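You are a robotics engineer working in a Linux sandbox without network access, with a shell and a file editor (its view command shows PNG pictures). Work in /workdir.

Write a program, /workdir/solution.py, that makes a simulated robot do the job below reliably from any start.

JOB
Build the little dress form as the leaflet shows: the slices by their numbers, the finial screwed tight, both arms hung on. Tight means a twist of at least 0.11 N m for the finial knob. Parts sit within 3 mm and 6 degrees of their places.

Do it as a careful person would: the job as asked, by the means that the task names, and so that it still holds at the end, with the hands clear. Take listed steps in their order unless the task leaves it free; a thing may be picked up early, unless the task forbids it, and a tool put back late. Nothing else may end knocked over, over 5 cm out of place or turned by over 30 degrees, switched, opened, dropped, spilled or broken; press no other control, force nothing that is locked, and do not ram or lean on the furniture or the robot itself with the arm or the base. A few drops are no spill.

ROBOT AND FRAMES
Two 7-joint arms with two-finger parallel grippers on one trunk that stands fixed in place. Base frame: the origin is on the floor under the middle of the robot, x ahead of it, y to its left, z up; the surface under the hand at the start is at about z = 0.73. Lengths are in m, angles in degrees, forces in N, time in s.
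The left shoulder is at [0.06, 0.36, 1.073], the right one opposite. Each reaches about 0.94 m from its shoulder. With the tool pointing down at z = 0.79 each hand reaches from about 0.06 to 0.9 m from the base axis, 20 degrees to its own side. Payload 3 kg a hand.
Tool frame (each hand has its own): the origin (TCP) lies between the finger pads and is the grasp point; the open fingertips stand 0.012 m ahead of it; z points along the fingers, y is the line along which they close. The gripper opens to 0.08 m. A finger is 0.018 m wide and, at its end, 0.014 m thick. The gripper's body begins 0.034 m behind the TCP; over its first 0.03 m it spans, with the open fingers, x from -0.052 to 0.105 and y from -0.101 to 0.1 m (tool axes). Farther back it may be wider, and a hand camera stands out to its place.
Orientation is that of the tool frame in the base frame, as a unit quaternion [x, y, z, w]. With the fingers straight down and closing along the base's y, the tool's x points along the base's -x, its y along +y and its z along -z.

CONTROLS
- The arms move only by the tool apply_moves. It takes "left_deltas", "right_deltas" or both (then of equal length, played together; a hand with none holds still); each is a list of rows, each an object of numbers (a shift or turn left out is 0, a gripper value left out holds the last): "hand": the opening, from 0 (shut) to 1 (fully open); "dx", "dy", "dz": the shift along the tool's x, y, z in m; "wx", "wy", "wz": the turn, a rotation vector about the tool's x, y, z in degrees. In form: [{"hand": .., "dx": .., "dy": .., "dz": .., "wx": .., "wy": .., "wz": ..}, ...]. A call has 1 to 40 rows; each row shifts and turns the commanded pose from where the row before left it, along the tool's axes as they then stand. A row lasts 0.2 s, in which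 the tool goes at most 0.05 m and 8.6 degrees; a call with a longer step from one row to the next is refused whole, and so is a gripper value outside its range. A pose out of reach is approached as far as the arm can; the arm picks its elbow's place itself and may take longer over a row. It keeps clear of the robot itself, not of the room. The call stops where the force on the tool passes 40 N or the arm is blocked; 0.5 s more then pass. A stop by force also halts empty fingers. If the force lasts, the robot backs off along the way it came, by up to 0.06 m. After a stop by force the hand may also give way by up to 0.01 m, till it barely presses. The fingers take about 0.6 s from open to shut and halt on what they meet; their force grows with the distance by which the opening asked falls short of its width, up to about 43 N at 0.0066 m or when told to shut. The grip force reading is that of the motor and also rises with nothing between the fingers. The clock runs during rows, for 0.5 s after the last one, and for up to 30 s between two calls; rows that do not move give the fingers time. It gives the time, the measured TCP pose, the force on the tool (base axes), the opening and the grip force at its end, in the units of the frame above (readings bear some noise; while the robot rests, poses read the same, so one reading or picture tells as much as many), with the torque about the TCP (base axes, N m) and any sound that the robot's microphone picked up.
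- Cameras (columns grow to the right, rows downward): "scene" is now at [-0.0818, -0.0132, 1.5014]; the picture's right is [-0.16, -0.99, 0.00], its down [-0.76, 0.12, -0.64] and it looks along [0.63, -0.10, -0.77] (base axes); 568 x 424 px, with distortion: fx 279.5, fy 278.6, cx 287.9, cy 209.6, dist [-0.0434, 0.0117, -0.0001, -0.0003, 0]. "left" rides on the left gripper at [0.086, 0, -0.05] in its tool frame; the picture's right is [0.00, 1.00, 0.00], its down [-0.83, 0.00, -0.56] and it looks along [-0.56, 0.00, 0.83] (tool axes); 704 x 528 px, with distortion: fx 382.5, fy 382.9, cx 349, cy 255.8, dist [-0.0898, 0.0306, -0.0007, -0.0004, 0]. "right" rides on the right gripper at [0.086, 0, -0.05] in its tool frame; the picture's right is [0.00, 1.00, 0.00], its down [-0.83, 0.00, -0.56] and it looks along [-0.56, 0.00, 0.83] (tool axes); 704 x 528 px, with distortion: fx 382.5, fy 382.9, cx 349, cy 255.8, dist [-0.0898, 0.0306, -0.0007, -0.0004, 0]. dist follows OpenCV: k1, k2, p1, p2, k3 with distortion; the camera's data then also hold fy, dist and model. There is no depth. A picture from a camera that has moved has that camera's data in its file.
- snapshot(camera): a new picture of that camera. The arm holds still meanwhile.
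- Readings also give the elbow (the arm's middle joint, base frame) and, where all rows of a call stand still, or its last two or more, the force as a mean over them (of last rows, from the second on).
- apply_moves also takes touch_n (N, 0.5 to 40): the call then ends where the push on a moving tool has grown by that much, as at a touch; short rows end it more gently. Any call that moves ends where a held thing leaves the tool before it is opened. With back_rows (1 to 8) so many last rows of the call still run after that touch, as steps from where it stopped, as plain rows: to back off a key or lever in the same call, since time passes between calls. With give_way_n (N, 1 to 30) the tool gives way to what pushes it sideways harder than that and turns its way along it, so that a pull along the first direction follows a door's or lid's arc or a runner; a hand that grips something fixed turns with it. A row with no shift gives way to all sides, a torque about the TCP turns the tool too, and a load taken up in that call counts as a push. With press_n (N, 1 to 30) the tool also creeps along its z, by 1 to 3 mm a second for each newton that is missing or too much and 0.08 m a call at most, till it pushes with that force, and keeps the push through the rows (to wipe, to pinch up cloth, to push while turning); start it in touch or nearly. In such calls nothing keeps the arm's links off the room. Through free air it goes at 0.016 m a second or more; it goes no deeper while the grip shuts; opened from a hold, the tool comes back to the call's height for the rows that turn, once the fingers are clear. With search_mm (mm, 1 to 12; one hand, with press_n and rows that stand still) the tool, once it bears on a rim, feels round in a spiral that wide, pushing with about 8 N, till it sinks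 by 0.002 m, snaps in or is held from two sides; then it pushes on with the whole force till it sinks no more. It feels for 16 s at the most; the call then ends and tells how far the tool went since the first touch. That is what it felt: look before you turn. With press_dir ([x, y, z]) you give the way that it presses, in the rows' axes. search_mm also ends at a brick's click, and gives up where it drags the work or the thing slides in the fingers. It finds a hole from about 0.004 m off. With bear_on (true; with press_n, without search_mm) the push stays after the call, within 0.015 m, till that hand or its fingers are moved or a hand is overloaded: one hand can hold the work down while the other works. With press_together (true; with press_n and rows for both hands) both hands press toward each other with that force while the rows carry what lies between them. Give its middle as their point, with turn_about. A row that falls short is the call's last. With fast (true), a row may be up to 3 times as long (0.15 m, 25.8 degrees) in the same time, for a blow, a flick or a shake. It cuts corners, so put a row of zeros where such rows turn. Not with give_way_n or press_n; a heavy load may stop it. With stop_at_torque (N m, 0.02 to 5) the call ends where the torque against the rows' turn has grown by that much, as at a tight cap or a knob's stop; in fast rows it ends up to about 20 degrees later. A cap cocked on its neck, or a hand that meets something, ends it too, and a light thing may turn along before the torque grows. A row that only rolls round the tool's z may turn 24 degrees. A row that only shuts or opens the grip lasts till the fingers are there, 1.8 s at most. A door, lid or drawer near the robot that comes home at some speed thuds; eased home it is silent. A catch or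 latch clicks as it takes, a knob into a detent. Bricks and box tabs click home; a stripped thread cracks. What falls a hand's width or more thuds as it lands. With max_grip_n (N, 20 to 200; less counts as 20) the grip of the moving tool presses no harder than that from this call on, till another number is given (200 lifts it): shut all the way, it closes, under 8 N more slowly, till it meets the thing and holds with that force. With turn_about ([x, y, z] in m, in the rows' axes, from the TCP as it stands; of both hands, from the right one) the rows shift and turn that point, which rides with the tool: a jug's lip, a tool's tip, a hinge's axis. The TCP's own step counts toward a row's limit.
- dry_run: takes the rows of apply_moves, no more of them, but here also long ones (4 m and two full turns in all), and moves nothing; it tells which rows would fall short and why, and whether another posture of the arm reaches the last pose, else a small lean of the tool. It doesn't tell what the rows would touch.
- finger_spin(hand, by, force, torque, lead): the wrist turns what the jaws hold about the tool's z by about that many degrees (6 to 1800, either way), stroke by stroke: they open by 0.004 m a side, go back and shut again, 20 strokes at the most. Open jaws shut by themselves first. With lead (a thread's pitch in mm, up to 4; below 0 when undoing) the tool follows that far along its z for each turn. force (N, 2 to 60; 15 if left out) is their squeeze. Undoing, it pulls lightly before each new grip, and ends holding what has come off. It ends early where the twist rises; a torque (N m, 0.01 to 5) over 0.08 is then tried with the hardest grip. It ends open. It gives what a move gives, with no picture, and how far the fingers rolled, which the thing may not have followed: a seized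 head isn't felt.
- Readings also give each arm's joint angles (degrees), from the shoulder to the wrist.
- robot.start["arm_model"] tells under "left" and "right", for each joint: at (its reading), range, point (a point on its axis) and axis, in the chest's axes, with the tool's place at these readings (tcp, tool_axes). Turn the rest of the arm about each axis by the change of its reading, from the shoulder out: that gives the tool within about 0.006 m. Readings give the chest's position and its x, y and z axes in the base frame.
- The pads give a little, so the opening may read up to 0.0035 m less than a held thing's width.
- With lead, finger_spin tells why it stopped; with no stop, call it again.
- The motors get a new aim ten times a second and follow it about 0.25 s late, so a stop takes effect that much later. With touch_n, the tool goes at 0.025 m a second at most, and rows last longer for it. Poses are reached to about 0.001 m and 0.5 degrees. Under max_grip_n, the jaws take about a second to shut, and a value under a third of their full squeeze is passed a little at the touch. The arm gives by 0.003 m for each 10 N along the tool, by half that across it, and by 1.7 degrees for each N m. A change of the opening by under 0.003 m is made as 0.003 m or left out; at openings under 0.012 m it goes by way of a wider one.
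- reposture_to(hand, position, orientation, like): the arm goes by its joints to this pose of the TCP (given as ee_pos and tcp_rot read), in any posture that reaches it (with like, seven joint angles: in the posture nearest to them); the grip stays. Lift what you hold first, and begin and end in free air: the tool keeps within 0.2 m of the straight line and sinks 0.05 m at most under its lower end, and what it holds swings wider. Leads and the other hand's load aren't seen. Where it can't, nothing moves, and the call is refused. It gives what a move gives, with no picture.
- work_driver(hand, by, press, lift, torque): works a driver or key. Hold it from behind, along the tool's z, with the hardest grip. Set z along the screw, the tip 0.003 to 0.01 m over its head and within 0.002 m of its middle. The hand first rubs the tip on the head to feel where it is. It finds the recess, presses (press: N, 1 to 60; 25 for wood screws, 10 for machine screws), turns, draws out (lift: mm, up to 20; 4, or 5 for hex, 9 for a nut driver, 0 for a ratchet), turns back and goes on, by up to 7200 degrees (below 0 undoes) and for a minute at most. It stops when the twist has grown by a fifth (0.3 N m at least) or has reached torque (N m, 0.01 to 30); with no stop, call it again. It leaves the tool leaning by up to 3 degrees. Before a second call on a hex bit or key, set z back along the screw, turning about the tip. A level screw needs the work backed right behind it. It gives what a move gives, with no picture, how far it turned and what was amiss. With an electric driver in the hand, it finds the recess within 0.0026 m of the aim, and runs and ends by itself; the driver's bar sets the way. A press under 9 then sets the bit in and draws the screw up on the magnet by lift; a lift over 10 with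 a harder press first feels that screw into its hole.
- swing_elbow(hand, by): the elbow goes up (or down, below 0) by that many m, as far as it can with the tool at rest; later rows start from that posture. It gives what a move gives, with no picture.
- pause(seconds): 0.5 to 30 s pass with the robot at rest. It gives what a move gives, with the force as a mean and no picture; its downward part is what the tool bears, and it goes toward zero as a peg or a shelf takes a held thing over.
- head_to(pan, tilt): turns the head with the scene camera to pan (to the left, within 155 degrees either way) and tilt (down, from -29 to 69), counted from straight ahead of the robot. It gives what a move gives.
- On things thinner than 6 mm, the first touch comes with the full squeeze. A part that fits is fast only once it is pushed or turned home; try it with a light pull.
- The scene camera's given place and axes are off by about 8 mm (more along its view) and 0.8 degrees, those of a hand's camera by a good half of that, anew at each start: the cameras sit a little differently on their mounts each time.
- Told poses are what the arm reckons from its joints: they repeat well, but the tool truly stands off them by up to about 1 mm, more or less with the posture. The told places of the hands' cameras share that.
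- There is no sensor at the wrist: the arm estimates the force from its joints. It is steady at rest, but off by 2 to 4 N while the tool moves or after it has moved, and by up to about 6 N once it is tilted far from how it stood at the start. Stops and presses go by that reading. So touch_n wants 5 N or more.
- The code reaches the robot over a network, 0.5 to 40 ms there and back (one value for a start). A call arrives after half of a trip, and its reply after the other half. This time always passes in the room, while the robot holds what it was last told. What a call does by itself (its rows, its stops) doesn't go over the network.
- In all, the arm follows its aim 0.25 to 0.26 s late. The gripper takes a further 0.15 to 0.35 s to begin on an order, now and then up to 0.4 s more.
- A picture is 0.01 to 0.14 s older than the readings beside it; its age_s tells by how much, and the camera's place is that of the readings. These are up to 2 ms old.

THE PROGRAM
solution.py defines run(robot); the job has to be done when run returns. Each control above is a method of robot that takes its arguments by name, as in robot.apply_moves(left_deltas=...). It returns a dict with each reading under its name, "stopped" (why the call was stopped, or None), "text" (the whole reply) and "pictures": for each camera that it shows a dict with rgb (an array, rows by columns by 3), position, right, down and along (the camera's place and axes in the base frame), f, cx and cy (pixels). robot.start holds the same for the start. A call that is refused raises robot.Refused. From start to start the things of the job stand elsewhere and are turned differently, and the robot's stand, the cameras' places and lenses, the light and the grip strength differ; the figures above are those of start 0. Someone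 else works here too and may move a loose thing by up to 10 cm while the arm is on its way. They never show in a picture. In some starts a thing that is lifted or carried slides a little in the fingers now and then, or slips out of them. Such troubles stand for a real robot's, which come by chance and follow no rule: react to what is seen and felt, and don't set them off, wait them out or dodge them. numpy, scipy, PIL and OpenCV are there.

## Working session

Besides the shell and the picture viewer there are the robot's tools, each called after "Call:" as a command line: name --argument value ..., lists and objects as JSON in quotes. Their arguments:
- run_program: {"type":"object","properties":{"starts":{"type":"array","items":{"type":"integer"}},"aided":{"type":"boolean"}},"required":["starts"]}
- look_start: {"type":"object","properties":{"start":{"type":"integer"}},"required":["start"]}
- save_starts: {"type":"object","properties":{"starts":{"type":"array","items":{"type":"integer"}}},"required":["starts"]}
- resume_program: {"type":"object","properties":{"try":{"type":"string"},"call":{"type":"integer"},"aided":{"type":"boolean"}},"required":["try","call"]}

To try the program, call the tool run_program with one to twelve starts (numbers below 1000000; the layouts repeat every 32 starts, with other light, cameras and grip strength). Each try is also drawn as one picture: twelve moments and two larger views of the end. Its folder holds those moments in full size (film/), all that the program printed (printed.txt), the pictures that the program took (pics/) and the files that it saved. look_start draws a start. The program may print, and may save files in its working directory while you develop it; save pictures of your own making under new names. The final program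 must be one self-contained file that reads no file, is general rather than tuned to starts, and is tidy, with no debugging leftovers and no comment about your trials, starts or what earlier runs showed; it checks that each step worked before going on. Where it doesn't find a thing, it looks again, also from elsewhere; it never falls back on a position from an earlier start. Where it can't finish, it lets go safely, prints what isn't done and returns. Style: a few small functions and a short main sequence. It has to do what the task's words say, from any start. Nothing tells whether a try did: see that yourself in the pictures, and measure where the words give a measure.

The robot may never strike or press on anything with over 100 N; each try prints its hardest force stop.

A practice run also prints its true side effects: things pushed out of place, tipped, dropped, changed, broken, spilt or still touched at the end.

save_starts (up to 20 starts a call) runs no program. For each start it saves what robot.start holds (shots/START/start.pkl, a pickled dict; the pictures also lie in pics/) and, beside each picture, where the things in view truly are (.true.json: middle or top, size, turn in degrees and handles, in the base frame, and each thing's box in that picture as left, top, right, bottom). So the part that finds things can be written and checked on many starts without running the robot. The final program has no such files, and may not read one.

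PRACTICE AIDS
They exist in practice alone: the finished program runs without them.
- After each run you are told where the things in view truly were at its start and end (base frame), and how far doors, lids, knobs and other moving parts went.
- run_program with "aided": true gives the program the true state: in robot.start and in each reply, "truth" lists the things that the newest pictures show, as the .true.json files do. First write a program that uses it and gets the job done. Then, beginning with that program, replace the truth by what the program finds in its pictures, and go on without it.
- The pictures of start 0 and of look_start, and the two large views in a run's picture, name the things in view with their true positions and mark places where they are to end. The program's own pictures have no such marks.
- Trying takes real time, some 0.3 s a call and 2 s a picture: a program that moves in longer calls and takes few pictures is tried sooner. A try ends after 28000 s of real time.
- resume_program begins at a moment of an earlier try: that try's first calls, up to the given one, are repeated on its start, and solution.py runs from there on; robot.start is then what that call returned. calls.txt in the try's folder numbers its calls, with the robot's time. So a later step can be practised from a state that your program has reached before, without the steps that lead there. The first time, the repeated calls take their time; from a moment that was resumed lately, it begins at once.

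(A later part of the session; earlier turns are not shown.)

```bash
cd /workdir/src; cat c_shape.py d_view.py
```

```text
# ---------------------------------------------------------------- the look of things (in mm)

def oval(a, front, back, z, count=32):
    """The outline of a slice; its front is toward -y."""
    around = np.arange(count) * 2 * np.pi / count
    x, y = (np.sign(v) * abs(v) ** 0.8 for v in (np.cos(around), np.sin(around)))
    return np.c_[a * x, np.where(y < 0, front, back) * y, np.full(count, z)]


def lathe(*profile, x=0.0, y=0.0, count=20):
    """The points of a round body, from its (radius, height) pairs."""
    around = np.arange(count) * 2 * np.pi / count
    return np.array([(x + r * np.cos(a), y + r * np.sin(a), z) for r, z in profile for a in around])


def block(xs, ys, zs):
    return np.array(list(itertools.product(xs, ys, zs)), float)


def square(half, zs, x=0.0):
    return block((x - half, x + half), (-half, half), zs)


class Shape:
    """Convex pieces, each a material and its corners, with points along their edges and skin."""

    def __init__(self, pieces, spacing=1.5):
        self.planes, edges, skin = [], [], []
        for material, corners in pieces:
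            hull = ConvexHull(corners * MM)
            self.planes.append(np.unique(hull.equations.round(7), axis=0))
            edges += self.edge_points(hull, spacing * MM)
            skin += [(*row, material) for row in self.skin_points(hull, 1.6 * spacing * MM)]
        self.edges = np.array(edges)
        skin = list(itertools.compress(skin, self.depth(np.array([row[0] for row in skin])) < 2e-5))
        self.points, self.normals, self.materials = (np.array(column) for column in zip(*skin))
        self.corners = np.concatenate([corners for _, corners in pieces]) * MM
        self.boxes = np.array([(corners.min(0), corners.max(0)) for _, corners in pieces]) * MM
        self.box = np.array([self.corners.min(0), self.corners.max(0)])
        self.middle, self.radius = self.box.mean(0), norm(np.ptp(self.box, axis=0)) / 2
        self.cell = min(self.radius / 8, 0.015)
        self.sparse = self.points[np.unique((self.points / self.cell).round(), axis=0, return_index=True)[1]]

    @staticmethod
    def edge_points(hull, spacing):
        """Rows of a point, the way its edge runs and the normals of the faces beside it."""
        rows = []
        for face, corner in np.ndindex(hull.neighbors.shape):
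            normals = hull.equations[[face, hull.neighbors[face, corner]], :3]
            if face < hull.neighbors[face, corner] and normals[0] @ normals[1] < 0.99999:
                a, b = hull.points[np.delete(hull.simplices[face], corner)]
                count = max(1, round(norm(b - a) / spacing))
                rows += [(a + (b - a) * (i + 0.5) / count, unit(b - a), *normals) for i in range(count)]
        return rows

    @staticmethod
    def skin_points(hull, spacing):
        """Evenly spread points on the faces, each with its normal."""
        a, b, c = hull.points[hull.simplices].transpose(1, 0, 2)
        areas = np.cumsum(norm(np.cross(b - a, c - a), axis=1)) / 2
        face = np.searchsorted(areas, np.arange(0, areas[-1], spacing ** 2))
        shares = np.outer(np.arange(len(face)), (0.7549, 0.5698)) % 1
        u, v = np.where(shares.sum(1, keepdims=True) > 1, 1 - shares, shares).T[..., None]
        return zip(a[face] + u * (b - a)[face] + v * (c - a)[face], hull.equations[face, :3])

    def depth(self, points):
        """How deep the points lie inside."""
        return -np.min([(points @ p[:, :3].T + p[:, 3]).max(1) for p in self.planes], axis=0)

    def hides(self, eye, points, slack=0.4 * MM):
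        """Which of the points the shape hides from the eye."""
        hidden, length = np.zeros(len(points), bool), norm(points - eye, axis=1)
        for planes in self.planes:
            rate = (points - eye) @ planes[:, :3].T + 1e-12
            cross = -(planes[:, :3] @ eye + planes[:, 3] + 5e-5) / rate
            enter = np.where(rate < 0, cross, 0).max(1)
            hidden |= (enter < np.where(rate > 0, cross, 9).min(1)) & (enter < 1 - slack / length)
        return hidden


OUTLINES = np.array([(43, 26, 29), (44, 27, 30), (40, 25, 27), (32, 22, 21), (33, 23, 21),
                     (37, 29, 23), (40, 33, 25), (46, 25, 24), (50, 19, 20)], float)
SLICES = {"hem": "purple", "hip": "blue", "belly": "teal", "waist": "red",
          "midriff": "lime", "rib": "orange", "bust": "pink", "shoulder": "yellow"}


def pegs(z):
    return [("wood", lathe((r, z), (r, z + 6.7), (r - 1.2, z + 7.9), x=x)) for x, r in ((14, 5.65), (-14, 3.85))]


def slice_shape(number, colour):
    def section(z, extra=0.0):
        return oval(*(OUTLINES[number - 1] * (20 - z) + OUTLINES[number] * z) / 20 + extra, z)

    pieces = [("linen", np.r_[section(0), section(20)]),
              (colour, np.r_[section(7.1, 0.2), section(12.7, 0.2)])]
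    pieces += [("black", lathe((r, -0.1), (r, 1), x=x)) for x, r in ((14, 5.9), (-14, 4.1))]
    if number < len(SLICES):
        return Shape(pieces + pegs(20) + [(colour, lathe((7.4, 19), (7.4, 20.1), y=-12.5))])
    return Shape(pieces + [("black", square(4.3, (19, 20.1), x)) for x in (-37, 37)]
                 + [("wood", square(6, (20, 30))), (colour, lathe((7.4, 19), (7.4, 20.1), x=-19))])


SHAPES = {name: slice_shape(i + 1, colour) for i, (name, colour) in enumerate(SLICES.items())}
SHAPES["stand"] = Shape([("walnut", np.r_[oval(*OUTLINES[0], 68), oval(*OUTLINES[0], 75)]),
                         ("black", lathe((65, 0), (65, 8), (14, 20), count=40)),
                         ("black", lathe((9, 20), (9, 68)))] + pegs(75))
SHAPES["neck"] = Shape([("linen", lathe((15.5, 0), (12.45, 26), count=32)),
                        ("brass", lathe((2.95, 26), (2.95, 38.5), (2.1, 39.8), count=12)), ("black", square(6.25, (-0.1, 1)))])
SHAPES["disc"] = Shape([("walnut", lathe((14.35, 0), (14.35, 4.6), count=32))])
SHAPES["finial"] = Shape([("brass", lathe((7.8, 0), (7.5, 3), (5, 6))),
                          ("brass", lathe((5, 6), (10.5, 11.1), (11, 20), (5.9, 26.4), (0.3, 29))),
                          ("brass", lathe((3.2, -0.1), (3.2, 1), count=12))])
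ARMS = ("first arm", "second arm")
SHAPES[ARMS[0]] = SHAPES[ARMS[1]] = Shape([
    ("linen", np.concatenate([lathe((1.5, 0), (3.7, 2), (4.4, 5.5), (3.7, 9), (1.5, 11), x=x, y=y, count=8)
                              for x in (-3.9, 27) for y in (-5.4, 5.4)])),
    ("linen", lathe((8, 7), (11, 3), (8.5, -82), (7.5, -85), (5.5, -86.4), x=25.5)),
    ("wood", square(4, (-16, 1)))])
SHAPES["board"] = Shape([("green", block((-165, 165), (-440, 440), (-9, 0)))], 8)
SHAPES["rack"] = Shape([("wood", np.r_[oval(50, 12, 12, 0), oval(50, 12, 12, 95)])], 3)
SHAPES["leaflet"] = Shape([("paper", np.r_[block((-96, -93), (-210, 210), (4,)), block((43, 46), (-210, 210), (265,))]),
                           ("paper", block((-96, 96), (-210, 210), (0, 3)))], 6)
FINGER = Shape([("black", block((-10, 10), (-0.5, 15.5), (-7, 13))),
                ("paper", np.r_[block((-10, 10), (7, 16), (-5,)), block((-12, 12), (11, 29), (-24, -40))])], 6)


# ---------------------------------------------------------------- pictures

# For each material: the two ends of its range of tints (log red and log blue over green, counted from
# the board's green), the tolerance around them, and its least and greatest brightness.
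TINTS = {"linen": ((0.43, 0.03), (0.46, 0.0), 0.04, 35, 255), "wood": ((0.53, -0.11), (0.62, -0.26), 0.05, 35, 255),
         "walnut": ((0.57, 0.03), (0.72, -0.06), 0.05, 0, 150), "black": ((0.38, 0.15), (0.44, 0.1), 0.08, 0, 120),
         "paper": ((0.38, 0.13), (0.42, 0.06), 0.04, 70, 255), "brass": ((0.55, -0.55), (0.6, -1.4), (0.17, 0.08), 0, 255),
         "purple": ((0.56, 0.4), (0.8, 0.85), 0.08, 0, 255), "blue": ((0.27, 0.42), (-0.05, 0.75), 0.09, 0, 255),
         "teal": ((0.08, 0.14), (-0.55, 0.19), 0.045, 0, 255), "red": ((0.9, 0.04), (1.6, 0.08), 0.08, 0, 255),
         "lime": ((0.12, -0.16), (-0.2, -0.3), 0.055, 0, 255), "orange": ((0.76, -0.22), (1.0, -0.6), 0.07, 0, 255),
         "pink": ((0.7, 0.26), (0.92, 0.36), 0.06, 0, 255), "yellow": ((0.54, -0.48), (0.6, -1.1), 0.08, 0, 255)}


def tint(colour):
    return np.log(colour[..., ::2] + 4) - np.log(colour[..., 1:2] + 4)


class View:
    """A picture, the pose and colour cast of its camera, and the shapes (with poses) that screen it."""

    def __init__(self, picture, pose, cast=None, screens=()):
        self.rgb = picture["rgb"].astype(np.float32)
        self.lens = np.array([[picture["f"], 0, picture["cx"]], [0, picture["fy"], picture["cy"]], [0, 0, 1]])
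        self.distortion = np.array(picture["dist"], float)
        self.pose, self.cast, self.screens, self.maps = pose, cast, list(screens), {}

    def project(self, points):
        """The pixels of points in the base frame."""
        local = apply(inv(self.pose), points)
        x, y = np.moveaxis(local[..., :2] / np.maximum(local[..., 2:], 1e-3), -1, 0).clip(-2, 2)
        k1, k2, p1, p2, k3 = self.distortion
        rr = x * x + y * y
        scale = 1 + rr * (k1 + rr * (k2 + rr * k3)) + 2 * p1 * y + 2 * p2 * x
        return np.stack([x * scale + p2 * rr, y * scale + p1 * rr], -1) * self.lens.diagonal()[:2] + self.lens[:2, 2]

    def onto(self, pixels, z):
        """Where the rays through the pixels meet the level plane at height z."""
        flat = cv2.undistortPointsIter(np.array(pixels, float).reshape(-1, 1, 2), self.lens, self.distortion,
                                       None, None, (3, 20, 1e-6)).reshape(-1, 2)
        rays = np.c_[flat, np.ones(len(flat))] @ self.pose[:3, :3].T
        return self.pose[:3, 3] + rays * ((z - self.pose[2, 3]) / np.minimum(rays[:, 2:], -1e-3))

    def sample(self, pixels, image=None):
        image = self.rgb if image is None else image
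        flat = pixels.reshape(-1, 2).astype(np.float32)
        padded = np.resize(flat, (len(flat) // 512 + 1, 512, 2)) if len(flat) else np.zeros((1, 1, 2), np.float32)
        values = cv2.remap(image, padded, None, cv2.INTER_LINEAR, borderMode=cv2.BORDER_REPLICATE)
        return values.reshape(-1, *image.shape[2:])[:len(flat)].reshape(pixels.shape[:-1] + image.shape[2:])

    def frames(self, points, border=3):
        pixels = self.project(points)
        return ((pixels > border) & (pixels < np.array(self.rgb.shape[1::-1]) - border)).all(-1)

    def shows(self, points, screens=()):
        """Which points lie in the picture and behind no screen."""
        seen = self.frames(points)
        for shape, pose in self.screens + list(screens):
            eye, local = inv(pose)[:3] @ self.pose[:, 3], apply(inv(pose), points[seen])
            near = norm(np.cross(unit(local - eye), shape.middle - eye), axis=1) < shape.radius
            seen[np.flatnonzero(seen)[near]] = ~shape.hides(eye, local[near])
        return seen

    def outline(self, shape, pose, screens=()):
        """Points on the shape's creases and contours that show, and the way they run."""
        points, ways, normals = shape.edges[:, 0], shape.edges[:, 1], shape.edges[:, 2:]
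        facing = np.einsum("nij,nj->ni", normals, inv(pose)[:3] @ self.pose[:, 3] - points) > 0
        crease = (normals[:, 0] * normals[:, 1]).sum(1) < 0.6
        keep = np.flatnonzero((facing[:, 0] != facing[:, 1]) | (facing.all(1) & crease))
        keep = keep[self.shows(apply(pose, points[keep]), [(shape, pose), *screens])]
        return points[keep], ways[keep]

    def likeness(self, material):
        """For each pixel, how much it looks like that material (0 to 1)."""
        if material not in self.maps:
            first, last, tolerance, dark, bright = TINTS[material]
            smooth, way = cv2.GaussianBlur(self.rgb, (0, 0), 0.7), np.float32(np.subtract(last, first) / tolerance)
            off = (tint(smooth) - np.float32(self.cast + first)) / np.float32(tolerance)
            off -= (off @ way / (way @ way)).clip(0, 1)[..., None] * way
            lit = (smooth[..., 1] >= dark) & (smooth[..., 1] <= bright)
            self.maps[material] = np.exp(-(off[..., 0] ** 2 + off[..., 1] ** 2) / 2) * lit
        return self.maps[material]

    def contrast(self, pixels, normals, offsets):
        """How sharply the picture changes across an edge, at these offsets from each of its pixels."""
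        along = np.linspace(-1.5, 1.5, 3)[:, None, None, None] * normals[:, None, ::-1] * (1, -1)
        colour = self.sample(pixels[:, None] + offsets[:, None] * normals[:, None] + along).mean(0)
        change = gaussian_filter1d(colour, 1.4, axis=1, order=1, mode="nearest") * 2
        shade = (change * unit(colour + 5)).sum(2)
        hue = np.maximum((change ** 2).sum(2) - shade ** 2, 0)
        return np.sqrt(shade ** 2 + 16 * hue) / (norm(colour.mean(1), axis=1, keepdims=True) + 30)


def fit(shape, pose, views, spread, reach=8, screens=(), squeeze=np.zeros(3)):
    """Moves a shape till its edges lie on those in the pictures; gives its pose and the share that do.

    spread: how far it may be off, along (mm) and about (degrees) the base axes; reach: in pixels;
    squeeze: the line along which the shape may be narrower or wider.
    """
    spread, drift = np.r_[np.multiply(spread[:3], MM), np.radians(spread[3:]), 0.03], np.zeros(7)
    for width in (reach, max(reach / 2, 3), 3):
        offsets, middle = np.arange(-width - 2, width + 2.1, 0.5), apply(pose, shape.middle)
        found = [edge_evidence(view, shape, pose, offsets, screens) for view in views]
        points, across, evidence = (np.concatenate(column) for column in zip(*found))
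        if len(points) < 12:
            return pose, 0.0
        slopes = np.c_[across, np.cross(points - middle, across), (across @ squeeze) * ((points - middle) @ squeeze)]
        step = np.zeros(7)
        for blur in np.geomspace(width / 2.5, 0.8, 12):
            weights = evidence * np.exp(-0.5 * ((offsets - (slopes @ step)[:, None]) / blur) ** 2)
            total = weights.sum(1) + 1e-9
            trust = total / (total + 0.4) / (6 * max(blur, 1) ** 2)
            step = np.linalg.solve((slopes.T * trust) @ slopes + np.diag(spread ** -2),
                                   slopes.T @ (trust * (weights @ offsets) / total) - drift / spread ** 2)
        pose, drift = shift(*middle) @ screw(step) @ stretch(squeeze, 1 + step[6]) @ shift(*-middle) @ pose, drift + step
    return pose, np.mean(np.max(evidence * (abs(offsets - (slopes @ step)[:, None]) < 0.6), axis=1))


def edge_evidence(view, shape, pose, offsets, screens):
    """The shape's edge points, how a shift moves each across its edge in the picture, and where edges are seen."""
    points, ways = view.outline(shape, pose, screens)
    points, ways = apply(pose, points), ways @ pose[:3, :3].T
    pixels = view.project(points)
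    motion = (view.project(points[:, None] + 1e-5 * np.eye(3)) - pixels[:, None]) / 1e-5
    normals = unit(np.einsum("ni,nij->nj", ways, motion))[:, ::-1] * (1, -1)
    contrast = view.contrast(pixels, normals, offsets)
    crest = maximum_filter1d(contrast, 7, axis=1) + 1e-6
    return points, np.einsum("nij,nj->ni", motion, normals), (contrast / crest) ** 4 * crest ** 2 / (crest ** 2 + 0.05 ** 2)
```

```bash
cd /workdir/src; cat e_calib.py f_search.py g_room.py
```

```text
# ---------------------------------------------------------------- the board, whose grid sets the cameras right

BOARD_Z, TABLE_Z = 0.739, 0.730


def greenish(colour):
    return (colour[..., 1] > 1.05 * colour[..., 0]) & (colour[..., 1] > 0.95 * colour[..., 2])


def find_board(views):
    """The board is the large green rectangle on the table."""
    step = 4 * MM
    x, y = np.meshgrid(np.arange(0, 1.2, step), np.arange(-0.9, 0.9, step))
    plane, votes = np.dstack([x, y, np.full_like(x, BOARD_Z)]), np.zeros(x.shape)
    for view in views:
        seen = view.frames(plane) & (norm(plane - view.pose[:3, 3], axis=2) < 2 * (view.pose[2, 3] - BOARD_Z))
        votes[seen] += np.where(greenish(view.sample(view.project(plane[seen]))), 1, -0.6)
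    best, patch = (0.3, None), np.dstack([*np.meshgrid(np.arange(-65, 66), np.arange(-120, 121)), np.zeros((241, 131))])
    for yaw in np.arange(-10, 10.1, 1.0):
        inside = (abs(apply(turn("z", -yaw), patch * step))[..., :2] < SHAPES["board"].box[1, :2]).all(2)
        match = cv2.filter2D(np.sign(votes), -1, inside / inside.sum(), borderType=cv2.BORDER_CONSTANT)
        if match.max() > best[0]:
            best = match.max(), shift(*plane.reshape(-1, 3)[match.argmax()]) @ turn("z", yaw)
    return best[1]


def colour_cast(views, board):
    """The tint of the board's green in these views."""
    points = apply(board, SHAPES["board"].points)
    colours = np.concatenate([view.sample(view.project(points[view.shows(points)])) for view in views])
    return np.median(tint(colours[greenish(colours)]), axis=0)


def grid_lines(view, board, reach):
    """Pieces of the board's main grid lines: a point of each, its normal and the ray that it is seen on."""
    xs, ys = np.arange(-150, 151, 50) * MM, np.arange(-425, 426, 50) * MM
    middles, normals = np.array([((x, y + 0.025, 0), (1, 0, 0)) for x in xs for y in ys[:-1]]
                                + [((x + 0.025, y, 0), (0, 1, 0)) for x in xs[:-1] for y in ys]).transpose(1, 0, 2)
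    near = view.frames(apply(board, middles), 25) & (norm(apply(board, middles) - view.pose[:3, 3], axis=1) < 0.45)
    middles, normals = middles[near], normals[near]
    offsets, along = np.arange(-reach, reach, 0.25 * MM), np.linspace(-0.018, 0.018, 19)
    colour = view.sample(view.project(apply(board, middles[:, None, None] + offsets[:, None, None] * normals[:, None, None]
                                            + along[:, None] * np.cross(normals, UP)[:, None, None])))
    bright = np.log(colour.sum(3) + 3).mean(2)
    ridge = gaussian_filter1d(bright, 2, mode="nearest") - gaussian_filter1d(bright, 8, mode="nearest")
    crest = ridge[:, 1:-1].argmax(1) + 1
    before, top, after = (ridge[np.arange(len(ridge)), crest + i] for i in (-1, 0, 1))
    offset = offsets[crest] + 0.25 * MM * np.clip((after - before) / np.maximum(4 * top - 2 * (before + after), 1e-9), -1, 1)
    good = (greenish(colour).mean((1, 2)) > 0.9) & (top > 0.03)
    return middles[good], normals[good], apply(inv(view.pose) @ board, middles + offset[:, None] * normals)[good]


def grid_errors(camera, board, lines):
    middles, normals, rays = lines
    camera = inv(board) @ camera
    rays = rays @ camera[:3, :3].T
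    return ((camera[:3, 3] - rays * camera[2, 3] / rays[:, 2:] - middles) * normals).sum(1) / MM


def calibrate(views):
    """Corrects the poses of one camera's views; gives the error of its mount and the board's pose."""
    told, board, guess = [view.pose for view in views], find_board(views), np.zeros(10)
    if board is None:
        raise Trouble("the work board is not seen")

    def poses(x):
        return [pose @ screw(x) for pose in told], board @ screw(np.r_[x[6:9], 0, 0, x[9]])

    def errors(x):
        cameras, where = poses(x)
        return np.concatenate([grid_errors(camera, where, found) for camera, found in zip(cameras, lines)]
                              + [x * (50, 50, 50, 30, 30, 30, 10, 10, 500, 10)])

    for reach in (14 * MM, 8 * MM, 4 * MM, 3 * MM):
        lines = [grid_lines(view, poses(guess)[1], reach) for view in views]
        guess = least_squares(errors, guess, loss="cauchy", f_scale=reach * 150).x
        for view, pose in zip(views, poses(guess)[0]):
            view.pose = pose
    if np.sum(abs(errors(guess)) < 0.5) < 80:
        raise Trouble("the board's grid is not seen well")
    return screw(guess), poses(guess)[1]


# ---------------------------------------------------------------- finding parts

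# For each kind of part: the materials that give it away, the main one first, and the ways it can lie.
UPRIGHT, UPSIDE_DOWN = np.eye(4), turn("x", 180)
KINDS = {name: (("linen", colour), [UPRIGHT]) for name, colour in SLICES.items()}
KINDS.update(stand=(("walnut",), [UPRIGHT]), disc=(("walnut",), [UPRIGHT]),
             neck=(("linen", "brass"), [UPRIGHT, turn("y", 97)]), finial=(("brass",), [turn("y", 78), UPRIGHT]))
KINDS.update({arm: (("linen",), [turn("x", 90), turn("x", -90)]) for arm in ARMS})
ROUND = ("neck", "disc", "finial")


def settled(shape, pose, board):
    """The pose lowered onto the board or the table; over the board's edge the shape leans."""
    pose = inv(board) @ pose
    pose = shift(z=-apply(pose, shape.corners)[:, 2].min()) @ pose
    points, middle, (bottom, half) = apply(pose, shape.corners), apply(pose, shape.middle), SHAPES["board"].box
    axis = np.argmax(abs(middle[:2]) - half[:2])
    outward = np.eye(3)[axis] * np.sign(middle[axis])
    overhang = points[points[:, 2] < MM] @ outward - half[axis]
    if overhang.min() > 0:
        return board @ shift(z=bottom[2]) @ pose
    if abs(middle[axis]) > half[axis]:
        lean = np.arcsin(-bottom[2] / max(overhang.max(), 25 * MM)) * np.cross(UP, outward)
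        pose = screw(np.r_[outward * half[axis], lean]) @ shift(*-outward * half[axis]) @ pose
    return board @ pose


def colour_match(kind, pose, views, shifts=np.zeros((1, 3)), screens=()):
    """How well the pictures show a part's materials on it and not around it, for each shift of it (0 to 1)."""
    shape, found, around = SHAPES[kind], {}, [np.zeros((len(shifts), 1))]
    points, normals = apply(pose, shape.points), shape.normals @ pose[:3, :3].T
    for view in views:
        def likeness(chosen, material):
            chosen = chosen[::len(chosen) // 30 + 1]
            chosen = chosen[view.shows(chosen, screens)]
            return view.sample(view.project(chosen + shifts[:, None]), view.likeness(material))

        facing = (normals * unit(view.pose[:3, 3] - points)).sum(1)
        for material in np.unique(shape.materials[facing > 0.35]):
            found.setdefault(material, []).append(likeness(points[(facing > 0.35) & (shape.materials == material)], material))
        halo = (points + 3 * MM * normals)[abs(facing) < 0.2]
        beyond = apply(inv(pose), 3 * halo - 2 * view.pose[:3, 3])
        around.append(likeness(halo[~shape.hides(inv(pose)[:3] @ view.pose[:, 3], beyond)], KINDS[kind][0][0]))
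    found = [values for values in map(np.hstack, found.values()) if values.shape[1] > 2] or [np.zeros((len(shifts), 1))]
    match = np.average([np.log(values.mean(1) + 0.03) for values in found], 0, [values.shape[1] for values in found])
    return np.exp(match) * (1 - 0.6 * np.hstack(around).mean(1))


def colour_spots(kind, rest, views, area, others):
    """The places in an area (a grid of points) above which the most of a part's materials show."""
    shape, votes = SHAPES[kind], []
    points = apply(shift(z=-apply(rest, shape.corners)[:, 2].min()) @ rest, shape.points)
    for material in KINDS[kind][0]:
        own = points[(shape.materials == material) & (shape.normals @ rest[2, :3] > -0.3)]
        plane, total, count = area + own[:, 2].mean() * UP, 0, 0.3
        for view in views:
            weight = view.frames(plane) * (0.3 / norm(plane - view.pose[:3, 3], axis=2)).clip(0, 1) ** 3
            total, count = total + weight * view.sample(view.project(plane), view.likeness(material)), count + weight
        size = 0.7 * points[:, :2].std(0).mean() * (1 + len(votes)) / norm(area[0, 1] - area[0, 0])
        votes.append(cv2.GaussianBlur(total / count, (0, 0), size))
    peaks = (votes[0] == cv2.dilate(votes[0], np.ones((9, 9)))) & (votes[0] > 0.05)
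    for other, pose in others:
        peaks[peaks] = other.depth(apply(inv(pose), area[peaks] + 0.01 * UP)) < -4 * MM
    strength = np.prod(np.add(votes, 0.002), axis=0)[peaks]
    return area[peaks][np.argsort(-strength)[:min(6, np.sum(strength > 0.05 * strength.max(initial=0)))]]


def judge(kind, pose, views, spread, reach=8, screens=(), **options):
    """Fits a part to the pictures; gives how well they bear it out (0 to 1), and its pose."""
    pose, edges = fit(SHAPES[kind], pose, views, spread, reach, screens, **options)
    return edges * colour_match(kind, pose, views, screens=[(SHAPES[kind], pose), *screens])[0], pose


def nearest(views, point, count=3):
    seeing = [view for view in views if view.frames(point, 20) and view.shows(point[None])[0]]
    return sorted(seeing, key=lambda view: norm(view.pose[:3, 3] - point))[:count]


def sweep(kind, rest, spot, views, board, yaws, step):
    """For each yaw of a part that lies near a spot: the best match of its colours, and the pose."""
    shape, shifts, guesses = SHAPES[kind], block(range(-4, 5), range(-4, 5), (0,)) * step, []
    for yaw in (0,) if kind in ROUND and abs(rest[2, 2]) > 0.9 else yaws:
        pose = shift(*spot) @ turn("z", yaw) @ rest @ shift(*-shape.middle)
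        match = colour_match(kind, settled(shape, pose, board), views, shifts)
        guesses.append((match.max(), settled(shape, shift(*shifts[match.argmax()]) @ pose, board)))
    return guesses


def best_of(guesses):
    return max(guesses, key=lambda guess: guess[0], default=(0.0, None))


def either_way(kind, pose):
    """The pose, and for an oval part also that with its front at the back."""
    middle = SHAPES[kind].middle
    return [pose @ shift(*middle) @ turn("z", yaw) @ shift(*-middle) for yaw in (0, 180)[:1 + (kind not in ROUND + ARMS)]]


def refit(kind, pose, views, **options):
    """Fits a part that may have shifted and tipped a good deal; gives its rating and pose."""
    middle, lots = SHAPES[kind].middle, np.random.default_rng(0).normal(0, (0.004,) * 3 + (0.2,) * 3, (40, 6))
    found = judge(kind, pose, views, (2, 2, 2, 4, 4, 4), 14, **options)
    for lot in np.r_[lots, lots / 3]:
        if found[0] > 0.45:
            break
        tried = (found[1] if found[0] > 0.2 else pose) @ shift(*middle) @ screw(lot) @ shift(*-middle)
        found = best_of([found, judge(kind, tried, views, (4, 4, 4, 10, 10, 10), 14, **options)])
    return found


def search(kind, views, area, board, others=()):
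    """Looks for a part within an area (a grid of points) among other things; gives its rating and pose."""
    shape, guesses = SHAPES[kind], []
    for rest in KINDS[kind][1]:
        for spot in colour_spots(kind, rest, views, area, others):
            close = nearest(views, spot + 0.02 * UP, 2)
            match, pose = best_of(sweep(kind, rest, spot, close, board, range(0, 360, 45), 2 * MM + shape.radius / 16))
            if match > max(0.1, 0.5 * best_of(guesses)[0]):
                turned = sweep(kind, rest, apply(pose, shape.middle), close, board, range(0, 360, 12), 1.5 * MM)
                crests = maximum_filter1d([match for match, _ in turned], 5, mode="wrap")
                guesses += [guess for guess, crest in zip(turned, crests) if guess[0] == crest]

    def tried(pose):
        return judge(kind, pose, nearest(views, apply(pose, shape.middle)), (5, 5, 3, 4, 4, 10), 8, others)

    guesses = sorted(guesses, key=lambda guess: -guess[0])[:5]
    rating, pose = best_of(tried(pose) for match, pose in guesses if match > 0.7 * guesses[0][0])
    return best_of(map(tried, either_way(kind, pose) if rating else ()))


def find_leaflet(view, board):
    """The leaflet stands behind the board, where it hides the table's wood; gives its rating and pose."""
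    face = block((0,), np.arange(-0.245, 0.25, 0.014), np.arange(-0.021, 0.12, 0.014))
    outside = np.where((abs(face[:, 1]) > 0.21) | (face[:, 2] < 0), 1, -1)
    shifts, guesses = block(np.arange(-0.12, 0.15, 0.01), np.arange(-0.3, 0.3, 0.01), (0,)), []
    for yaw in range(-24, 25, 3):
        pose = board @ shift(0.33, 0, TABLE_Z - BOARD_Z) @ turn("z", yaw)
        points = apply(pose @ shift(-0.096, 0, 0.004) @ turn("y", 28), face) + shifts[:, None]
        match = np.sqrt(view.sample(view.project(points), view.likeness("wood"))) @ outside
        guesses.append((match.max(), shift(*shifts[match.argmax()]) @ pose))
    fits = [fit(SHAPES["leaflet"], pose, [view], (20, 20, 2, 0.5, 0.5, 4), 10)
            for _, pose in sorted(guesses, key=lambda guess: -guess[0])[:4]]
    return best_of(found[::-1] for found in fits)


def grid_around(pose, depth, width):
    x, y = np.meshgrid(np.arange(-depth, depth, 4 * MM), np.arange(-width, width, 4 * MM))
    return apply(pose, np.dstack([x, y, np.zeros_like(x)]))


# ---------------------------------------------------------------- keeping clear of things

def box(xs, ys, zs):
    """The low and the high corner."""
    return np.array([xs, ys, zs], float).T * MM


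HAND_BODY = np.array([box((-26, 26), (-105, 105), (-60, -32)), box((-35, 35), (-106, 106), (-115, -54)),
                      box((-55, 0), (-25, 25), (-110, -46)), box((0, 80), (-10, 10), (-100, -48)),
                      box((68, 108), (-20, 20), (-72, -31))])
SIDE_ROOM = 0.65


def hand_boxes(gap):
    inner = gap / 2 / MM
    finger = np.array([box((-9.3, 9.3), (inner, inner + 15), (-8, 12.1)), box((-12, 12), (inner + 5, inner + 29), (-36, -8))])
    return np.concatenate([HAND_BODY, finger, finger * (1, -1, 1)])


def box_corners(boxes):
    return np.concatenate([block(*corners.T) for corners in boxes])


def box_distance(boxes, points):
    beyond = abs(points - boxes.mean(1, keepdims=True)) - np.ptp(boxes, axis=1, keepdims=True) / 2
    return norm(beyond.clip(0), axis=2).min(0)


def link_balls(elbow, wrist, tool):
    """Balls (centre and radius) that cover the arm from its elbow to its hand."""
    forearm = np.linspace(elbow[:3, 3], wrist[:3, 3], 6)
    centres = np.r_[forearm, apply(tool, [(0, 0, -0.14), (0, 0, -0.19), (0, 0, -0.24)])]
    return np.c_[centres, (0.09, 0.09, 0.085, 0.085, 0.085, 0.085, 0.055, 0.065, 0.06)]


class Room:
    """Where things are, and how the arms get about between them."""

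    def __init__(self, robot):
        self.robot, self.hands = robot, [Hand(robot, "left"), Hand(robot, "right")]
        self.places, self.mounted, self.tried = {}, [], Counter()
        self.board, self.floor = shift(0.6, 0, BOARD_Z), 1.0

    def other(self, hand):
        return self.hands[hand is self.hands[0]]

    def things(self, *without):
        return [(SHAPES[name], pose) for name, pose in self.places.items() if name not in without]

    def obstacles(self, focus=None, without=()):
        """Balls that cover the things, finely near the focus."""
        balls = [np.zeros((0, 4))]
        for shape, pose in self.things(*without):
            points, radius = apply(pose, shape.sparse), shape.cell / 2 + MM
            if focus is not None and shape.radius < 0.2:
                fine = apply(pose, shape.points)
                fine = fine[norm(fine - focus, axis=1) < 0.06]
                balls.append(np.c_[fine, np.full(len(fine), 1.5 * MM)])
                points = points[norm(points - focus, axis=1) > 0.055]
            balls.append(np.c_[points, np.full(len(points), radius)])
        return np.concatenate(balls)

    def other_arm(self, hand):
        """Balls that cover the other arm."""
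        other = self.other(hand)
        frames = other.forward(other.joints)
        points = apply(frames[2], np.concatenate([block(*np.linspace(*corners, 4).T) for corners in hand_boxes(other.gap)]))
        return np.r_[link_balls(*frames), np.c_[points, np.full(len(points), 0.008)]]

    def hand_clearance(self, tool, boxes, obstacles):
        """How far boxes that ride with the tool stay from the obstacles, the table and the wall."""
        corners = apply(inv(self.board) @ tool, box_corners(boxes))
        off_board = (abs(corners[:, :2]) > SHAPES["board"].box[1, :2] + 3 * MM).any(1)
        height = corners[:, 2] + BOARD_Z - self.floor + off_board * (BOARD_Z - TABLE_Z)
        near = obstacles[norm(obstacles[:, :3] - tool[:3, 3], axis=1) < 0.2 + obstacles[:, 3]]
        return min(height.min(), SIDE_ROOM - abs(corners[:, 1]).max(),
                   np.min(box_distance(boxes, apply(inv(tool), near[:, :3])) - near[:, 3], initial=0.05))

    def arm_clearance(self, frames, obstacles):
        balls = link_balls(*frames)
        room = np.minimum(balls[:, 2] - self.floor, SIDE_ROOM + 0.02 - abs(apply(inv(self.board), balls[:, :3])[:, 1]))
        free = np.min(cdist(balls[:, :3], obstacles[:, :3]) - obstacles[:, 3], axis=1, initial=1)
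        return (np.minimum(room, free) - balls[:, 3]).min()

    def route(self, hand, goal):
        """Postures by which the arm gets to the goal posture, clear of everything."""
        obstacles = np.r_[self.obstacles(without=[hand.load]), self.other_arm(hand)]
        boxes = hand_boxes(hand.gap)

        def clearance(joints):
            frames = hand.forward(joints)
            load = self.hand_clearance(frames[2] @ hand.hold, SHAPES[hand.load].boxes, obstacles) if hand.load else 1
            return min(load, self.hand_clearance(frames[2], boxes, obstacles), self.arm_clearance(frames, obstacles))

        @functools.cache
        def clear(a, b, margin):
            for joints in np.linspace(a, b, int(span(a, b) / 0.02) + 2):
                if clearance(joints) < min(margin, *(least + 0.1 * span(joints, end) for end, least in ends.items())):
                    return False
            return True

        start, goal = tuple(hand.joints), tuple(goal)
        ends = {end: min(clearance(end) * np.array([0.6, 1]) - 2 * MM).clip(None, 0.012) for end in (start, goal)}
        for sprinkled in (0, 50):
            outs = [[end] + [tuple(joints) for joints in hand.raised(end, sprinkled)] for end in (start, goal)]
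            paths = [(start, first, *middle, last, goal) for first, last in itertools.product(*outs)
                     for middle in ((), (tuple(hand.rest),))]
            for path in sorted(paths, key=lambda path: sum(map(span, path, path[1:])) + 0.05 * len(set(path))):
                if (clear(*path[:2], ends[start]) and clear(*path[-2:], ends[goal])
                        and all(clear(a, b, 0.025) for a, b in zip(path[1:-2], path[2:-1]))):
                    return [np.array(b) for a, b in zip(path, path[1:]) if a != b]
        raise Trouble("the %s arm has no free way" % hand.side)
```

```bash
cd /workdir/src; cat h_plan.py i_look.py
```

```text
# ---------------------------------------------------------------- choosing grips

# Where the parts belong, seen from the stand, in the leaflet's order; the finial at the start of its thread.
THREAD = 0.006
SEATS = {"stand": UPRIGHT, **{name: shift(z=0.075 + 0.02 * i) for i, name in enumerate(SLICES)}}
SEATS.update(neck=shift(z=0.235), disc=shift(z=0.261), finial=shift(z=0.2656 + THREAD))
SEATS.update({arm: turn("z", 180 * i) @ shift(0.037, 0, 0.235) for i, arm in enumerate(ARMS)})
HOVER, PLAY, EMPTY, LOOSE = 0.045, 0.014, 0.004, 1.5

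# pose: the tool as seen from the part; exact: firm enough to fit the part with.
Grip = namedtuple("Grip", "pose width cost exact")
Reach = namedtuple("Reach", "hand grip pose joints cost")


def pinches(centre, width, yaws, tilts=(0,), depths=(0,), cost=0.0, skews=(0,)):
    """Grips across a part at a centre (mm), with the fingers tilted about the line along which they close."""
    return [Grip(shift(*np.multiply(centre, MM)) @ turn("z", yaw) @ DOWN @ turn("y", tilt) @ turn("z", skew) @ shift(z=-depth * MM),
                 width * MM, cost + abs(tilt) / 60 + (depth - depths[0]) / 20, cost < LOOSE)
            for yaw, tilt, depth, skew in itertools.product(yaws, tilts, depths, skews)]


def slice_grips(number):
    front, back = OUTLINES[number - 1:number + 1, 1:].max(0)
    grips = [grip for x, cost in ((0, 0.5), (-18, LOOSE), (18, LOOSE))
             for grip in pinches((x, (back - front) / 2, 10), front + back, (0, 180), range(-21, 36, 7), (4.5, 8.5), cost)]
    if number == len(SLICES):
        return grips + pinches((0, 0, 25), 12, (0, 180), depths=(8,)) + pinches((0, 0, 25), 12, (90, 270), depths=(8,), cost=0.4)
    return (grips + pinches((0.9, 0, 24), 37.5, (90, 270), depths=(9,))
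            + pinches((14, 0, 27), 11.3, range(0, 360, 20), (-20, 0, 20), (6, 8.5), LOOSE + 0.5))


GRIPS = {name: slice_grips(i + 1) for i, name in enumerate(SLICES)}
GRIPS["stand"] = (pinches((0, 1.5, 71.5), 55, (0, 180), range(-30, 31, 15))
                  + pinches((0.9, 0, 82), 37.5, (90, 270), (-20, 0, 20), (6, 8.5), 1))
GRIPS["neck"] = pinches((0, 0, 14), 30, (0,), range(-90, 91, 15), (0, 3, 8))
GRIPS["disc"] = pinches((0, 0, 2.3), 28.7, (0,), (-15, 0, 15), (6, 10.4))
GRIPS["finial"] = (pinches((0, 0, 15.5), 22, (0,), range(-90, 91, 10), (0, 3, 6, 10))
                   + pinches((0, 0, 15.5), 25, (0,), range(-90, 91, 30), (3, 8), LOOSE + 1.5, (-40, -20, 20, 40))
                   + pinches((0, 0, 14.5), 29, (0,), (-90, 90), (7, 10), LOOSE, (-90, 90)))
GRIPS.update({arm: pinches((22, 0, 4), 22, (0, 180), range(-30, 31, 10)) for arm in ARMS})


def way_to(name, pose):
    """The poses through which a part comes down to a place."""
    aside = shift(0.025 if name in ARMS and pose[2, 2] > 0.9 else 0)
    return [shift(z=HOVER) @ pose @ aside, shift(z=HOVER / 2) @ pose, pose]


def twins(name, pose):
    """The poses in which a part looks the same."""
    if name not in ROUND:
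        return [pose]
    level = heading(pose[2, :2]) + 180 if abs(pose[2, 2]) < 0.9 else 0
    return [pose @ turn("z", level + yaw) for yaw in range(0, 360, 15)]


class Site:
    """A place where a part lies or is to lie, in any of some poses, and the ways a hand can hold it there."""

    def __init__(self, room, name, poses, margin=0.4 * MM):
        self.room, self.name, self.poses, self.margin, self.known = room, name, poses, margin, {}
        shape = SHAPES[name]
        self.others = room.obstacles(apply(poses[0], shape.middle), [name])
        self.obstacles = np.r_[self.others, np.c_[apply(poses[0], shape.points), np.zeros(len(shape.points))]]

    def reach(self, hand, grip):
        """The easiest way for the hand to hold the part here with the grip, or None."""
        key = hand.side, grip.pose.tobytes()
            outward = unit((self.poses[0][:3, 3] - hand.shoulder) * (1, 1, 0))
            poses = sorted(self.poses, key=lambda pose: ((pose @ grip.pose)[:3, [0, 2]].T @ outward) @ (0.3, -1))
            self.known[key] = next(filter(None, (self.attempt(hand, grip, pose) for pose in poses)), None)

    def attempt(self, hand, grip, pose):
        tool = pose @ grip.pose
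        wrist = norm(tool[:3, 3] - WRIST[2] * tool[:3, 2] - hand.shoulder)
        if tool[2, 2] > 0.1 or abs(tool[2, 1]) > 0.3 or wrist > 0.8 or norm(tool[:2, 3] - hand.shoulder[:2]) < 0.17:
            return None
        tools, boxes = [step @ grip.pose for step in way_to(self.name, pose)], hand_boxes(min(grip.width + PLAY, 0.08))
        if any(self.room.hand_clearance(tool, boxes, self.obstacles) < self.margin for tool in tools[::-1]):
            return None
        joints, strain = hand.postures(tools)
        if joints is None or self.room.arm_clearance(hand.forward(joints[-1]), self.others) < 5 * MM:
            return None
        crowding = max(0, 1 - self.room.hand_clearance(tools[-1], HAND_BODY, self.others) / 0.015)
        return Reach(hand, grip, pose, joints[0], strain / 2 + crowding + angle(tools[0][:3, 2], -UP) / 60)


def cheapest(*sites, suits=lambda grip: True):
    """The best way to hold a part at the first of the sites with a grip that also serves at the others."""
    room, name, best = sites[0].room, sites[0].name, (np.inf, None)
    for grip in sorted(filter(suits, GRIPS[name]), key=lambda grip: grip.cost):
        for hand in room.hands if grip.cost < best[0] else ():
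            reaches = list(itertools.takewhile(bool, (site.reach(hand, grip) for site in sites)))
            cost = grip.cost + sum(reach.cost for reach in reaches) + room.tried[name, hand.side, grip.pose.tobytes()] / 2
            if len(reaches) == len(sites) and cost < best[0]:
                best = cost, reaches
    return best[1]


def exact(grip):
    return grip.exact


def lying(room, name):
    """The site where a part is now."""
    return Site(room, name, twins(name, room.places[name]))


def free_spots(room, name, berth):
    """Places on the board that leave a berth around a part, the handiest first."""
    shape, here = SHAPES[name], room.places[name][:3, 3]
    spots = apply(room.board, block(np.arange(-0.1, 0.101, 0.01), np.arange(-0.38, 0.381, 0.01), (0,)))
    left = cdist(spots[:, :2], room.obstacles(without=[name])[:, :2]).min(1) - norm(shape.corners[:, :2], axis=1).max()
    spans = np.array([norm((spots - hand.shoulder)[:, :2], axis=1) for hand in room.hands])
    cost = norm(spots - here, axis=1) / 5 + np.maximum(abs(spans - 0.55) - 0.17, 0).sum(0) - left.clip(None, 0.05)
    if name != "stand":
        cost += np.maximum(0.2 - norm(spots - room.places["stand"][:3, 3], axis=1), 0)
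    chosen = []
    for index in np.argsort(cost):
        if left[index] > berth and len(chosen) < 12 and all(norm(spots[index] - spot) > 0.035 for spot in chosen):
            chosen.append(spots[index])
    return chosen


def stopovers(room, name):
    """Sites on the board where a part can be put down."""
    rest = min(KINDS[name][1], key=lambda rest: angle(rest[2, :3], room.places[name][2, :3]))
    lies = [turn("z", yaw) @ way for way in (UPRIGHT, rest)[:1 + (rest is not UPRIGHT)]
            for yaw in range(0, 1 if name in ROUND and way is UPRIGHT else 360, 30)]
    for spot, lie in itertools.product(free_spots(room, name, 0.012), lies):
        yield Site(room, name, twins(name, settled(SHAPES[name], shift(*spot) @ lie, room.board)))


def plan_stopover(room, name, goal):
    """How to take a part up and put it down on the board where it can be gripped for the goal."""
    start = lying(room, name)
    for site in stopovers(room, name) if cheapest(start) else ():
        reaches = cheapest(start, site)
        if reaches and cheapest(goal, Site(goal.room, name, site.poses), suits=exact):
            return reaches
    raise Trouble("no grip is found for the " + name)


def built_up_to(room, part, stand):
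    """The room as it will be when a part's turn has come, with the stand at that pose."""
    future, earlier = copy.copy(room), list(SEATS)[:list(SEATS).index(part)]
    future.places = {**room.places, **{name: stand @ SEATS[name] for name in earlier}}
    return future


def serves(room, stand):
    """Whether both arms could be hung on with the stand at that pose."""
    future = built_up_to(room, ARMS[0], stand)
    return all(cheapest(Site(future, arm, [stand @ SEATS[arm]]), lying(future, arm)) for arm in ARMS)


def plan_stand(room):
    """How to bring the stand within reach."""
    stand, start = room.places["stand"], lying(room, "stand")
    for berth, yaw in itertools.product((0.03, 0.01), (0, 25, -25, 50, -50, 75, -75)):
        for spot in free_spots(room, "stand", berth)[:5]:
            pose = placed(stand @ turn("z", yaw), spot)
            reaches = cheapest(start, Site(room, "stand", [pose]))
            if reaches and serves(room, pose):
                return reaches
    raise Trouble("there is no place within reach for the stand")


# ---------------------------------------------------------------- getting about and looking

RACK = shift(0.1, -0.355) @ turn("z", 90)
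HOLDERS = {"disc": shift(-0.115, 0, 0.0085), **{arm: RACK @ turn("z", 180 * i) @ shift(0.037, 0, 0.095) for i, arm in enumerate(ARMS)}}
# For the left hand: a point of the board, and the camera's distance, yaw and pitch.
OUTLOOKS = (((0, 0.33), 0.36, 0, 65), ((0, 0.08), 0.36, -10, 65), ((-0.05, 0.12), 0.29, -80, 48),
            ((-0.1, 0.2), 0.27, 0, 88), ((-0.07, 0.3), 0.29, 80, 52))
SEEN = 0.3


def travel(room, hand, joints):
    """Takes the arm to a posture by a free way."""
    for goal in room.route(hand, joints):
        for via in np.linspace(hand.joints, goal, int(abs(goal - hand.joints)[:6].max() / 55) + 2)[1:]:
            hand.assume(via)


def park(room, hand):
    if span(hand.joints, hand.rest) > 0.05:
        travel(room, hand, hand.rest)


def approach(room, hand, joints):
    park(room, room.other(hand))
    travel(room, hand, joints)


def outlook(room, hand, obstacles, point, distance, yaw, pitch):
    """A posture, if there is a safe one, in which the hand's camera looks at the point."""
    tool = turn("z", yaw) @ turn("y", pitch - 55.8) @ DOWN
    tool = placed(tool @ MOUNT, point) @ shift(z=-distance) @ inv(MOUNT)
    joints = hand.postures([tool])[0]
    if joints is not None and min(room.hand_clearance(tool, hand_boxes(0.08), obstacles),
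                                  room.arm_clearance(hand.forward(joints[0]), obstacles)) > 0.02:
        return joints[0]


def look_from(room, hand, point, distance, yaw, pitch):
    """Pictures of a point (one or none), from that side or one near it."""
    for further, aside in itertools.product((0, 0.06), (0, 20, -20, 45, -45)):
        joints = outlook(room, hand, room.obstacles(), point, distance + further, yaw + aside, pitch)
        if joints is not None:
            approach(room, hand, joints)
            return [hand.look()]
    return []


def look_over_board(room, hand, aside=0):
    hand.fingers(0.08)
    return [view for (x, y), distance, yaw, pitch in OUTLOOKS
            for view in look_from(room, hand, apply(room.board, (x, y * hand.sign, 0)), distance, yaw * hand.sign + aside, pitch)]


def look_over_room(room):
    """Finds the board and the leaflet with the head's camera."""
    for pan, tilt in ((0, 48), (-12, 42), (12, 55)):
        room.robot.head_to(pan=pan, tilt=tilt)
        picture = room.robot.snapshot(camera="scene")["pictures"]["scene"]
        view = View(picture, told_pose(picture))
        board = find_board([view])
        if board is not None:
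            room.board = fit(SHAPES["board"], board, [view], (20, 20, 1, 0.1, 0.1, 2))[0]
            view.cast = colour_cast([view], room.board)
            rating, room.places["leaflet"] = find_leaflet(view, room.board)
            if rating > 0.5:
                return
    raise Trouble("the board and the leaflet are not seen")


def survey(room):
    """Sets the hands' cameras right by the board's grid, and finds everything on the table."""
    for hand in room.hands:
        park(room, hand)
    look_over_room(room)
    room.floor, views, told = BOARD_Z + 0.11, [], room.board
    for hand in room.hands:
        own = look_over_board(room, hand)
        error, hand.board = calibrate(own)
        hand.mount, hand.cast = MOUNT @ error, colour_cast(own, hand.board)
        for view in own:
            view.cast = hand.cast
        views += own
    left, right = (hand.board for hand in room.hands)
    room.floor, room.board = BOARD_Z, left @ screw(unscrew(inv(left) @ right) / 2)
    room.places.update(leaflet=room.board @ inv(told) @ room.places["leaflet"], rack=room.board @ RACK)
    for name, holder in HOLDERS.items():
        room.places[name] = room.board @ holder
    missing = [name for name in SEATS if not spot(room, name, views, room.board)]
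    for name in missing:
        hunt(room, name)


def spot(room, name, views, board, within=None):
    """Notes where the pictures show a part: at its last place, else near that or anywhere on the table."""
    shape, last, others = SHAPES[name], room.places.get(name), room.things(name)
    rating, pose = 0, None
    if last is not None:
        close = nearest(views, apply(last, shape.middle))
        rating, pose = best_of(judge(name, way, close, (3, 3, 1, 2, 2, 5), 10, others) for way in either_way(name, last))
    if rating < SEEN:
        area = grid_around(placed(board, np.r_[last[:2, 3], board[2, 3]]), within, within) if within else grid_around(board @ shift(0.06), 0.3, 0.6)
        rating, pose = search(name, views, area, board, others)
    if rating >= SEEN:
        room.places[name] = pose
    return rating >= SEEN


def look_around(room, name, level=0.0):
    """Looks for a part near its last place, from two sides; it rests at that level above the board."""
    point = np.r_[room.places[name][:2, 3], BOARD_Z + level]
    hand = min(room.hands, key=lambda hand: norm(point - hand.shoulder))
    hand.fingers(0.08)
    views = [view for aside in (-50, 50) for view in look_from(room, hand, point, 0.28, heading(point - hand.shoulder) + aside, 65)]
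    return spot(room, name, views, shift(z=level) @ hand.board, 0.2)


def hunt(room, name):
    """Looks for a part from more and more places."""
    if name in room.places and look_around(room, name):
        return
    room.places.pop(name, None)
    for aside in (30, -30):
        if spot(room, name, [view for hand in room.hands for view in look_over_board(room, hand, aside)], room.board):
            return
    raise Trouble("the %s is not found" % name)
```

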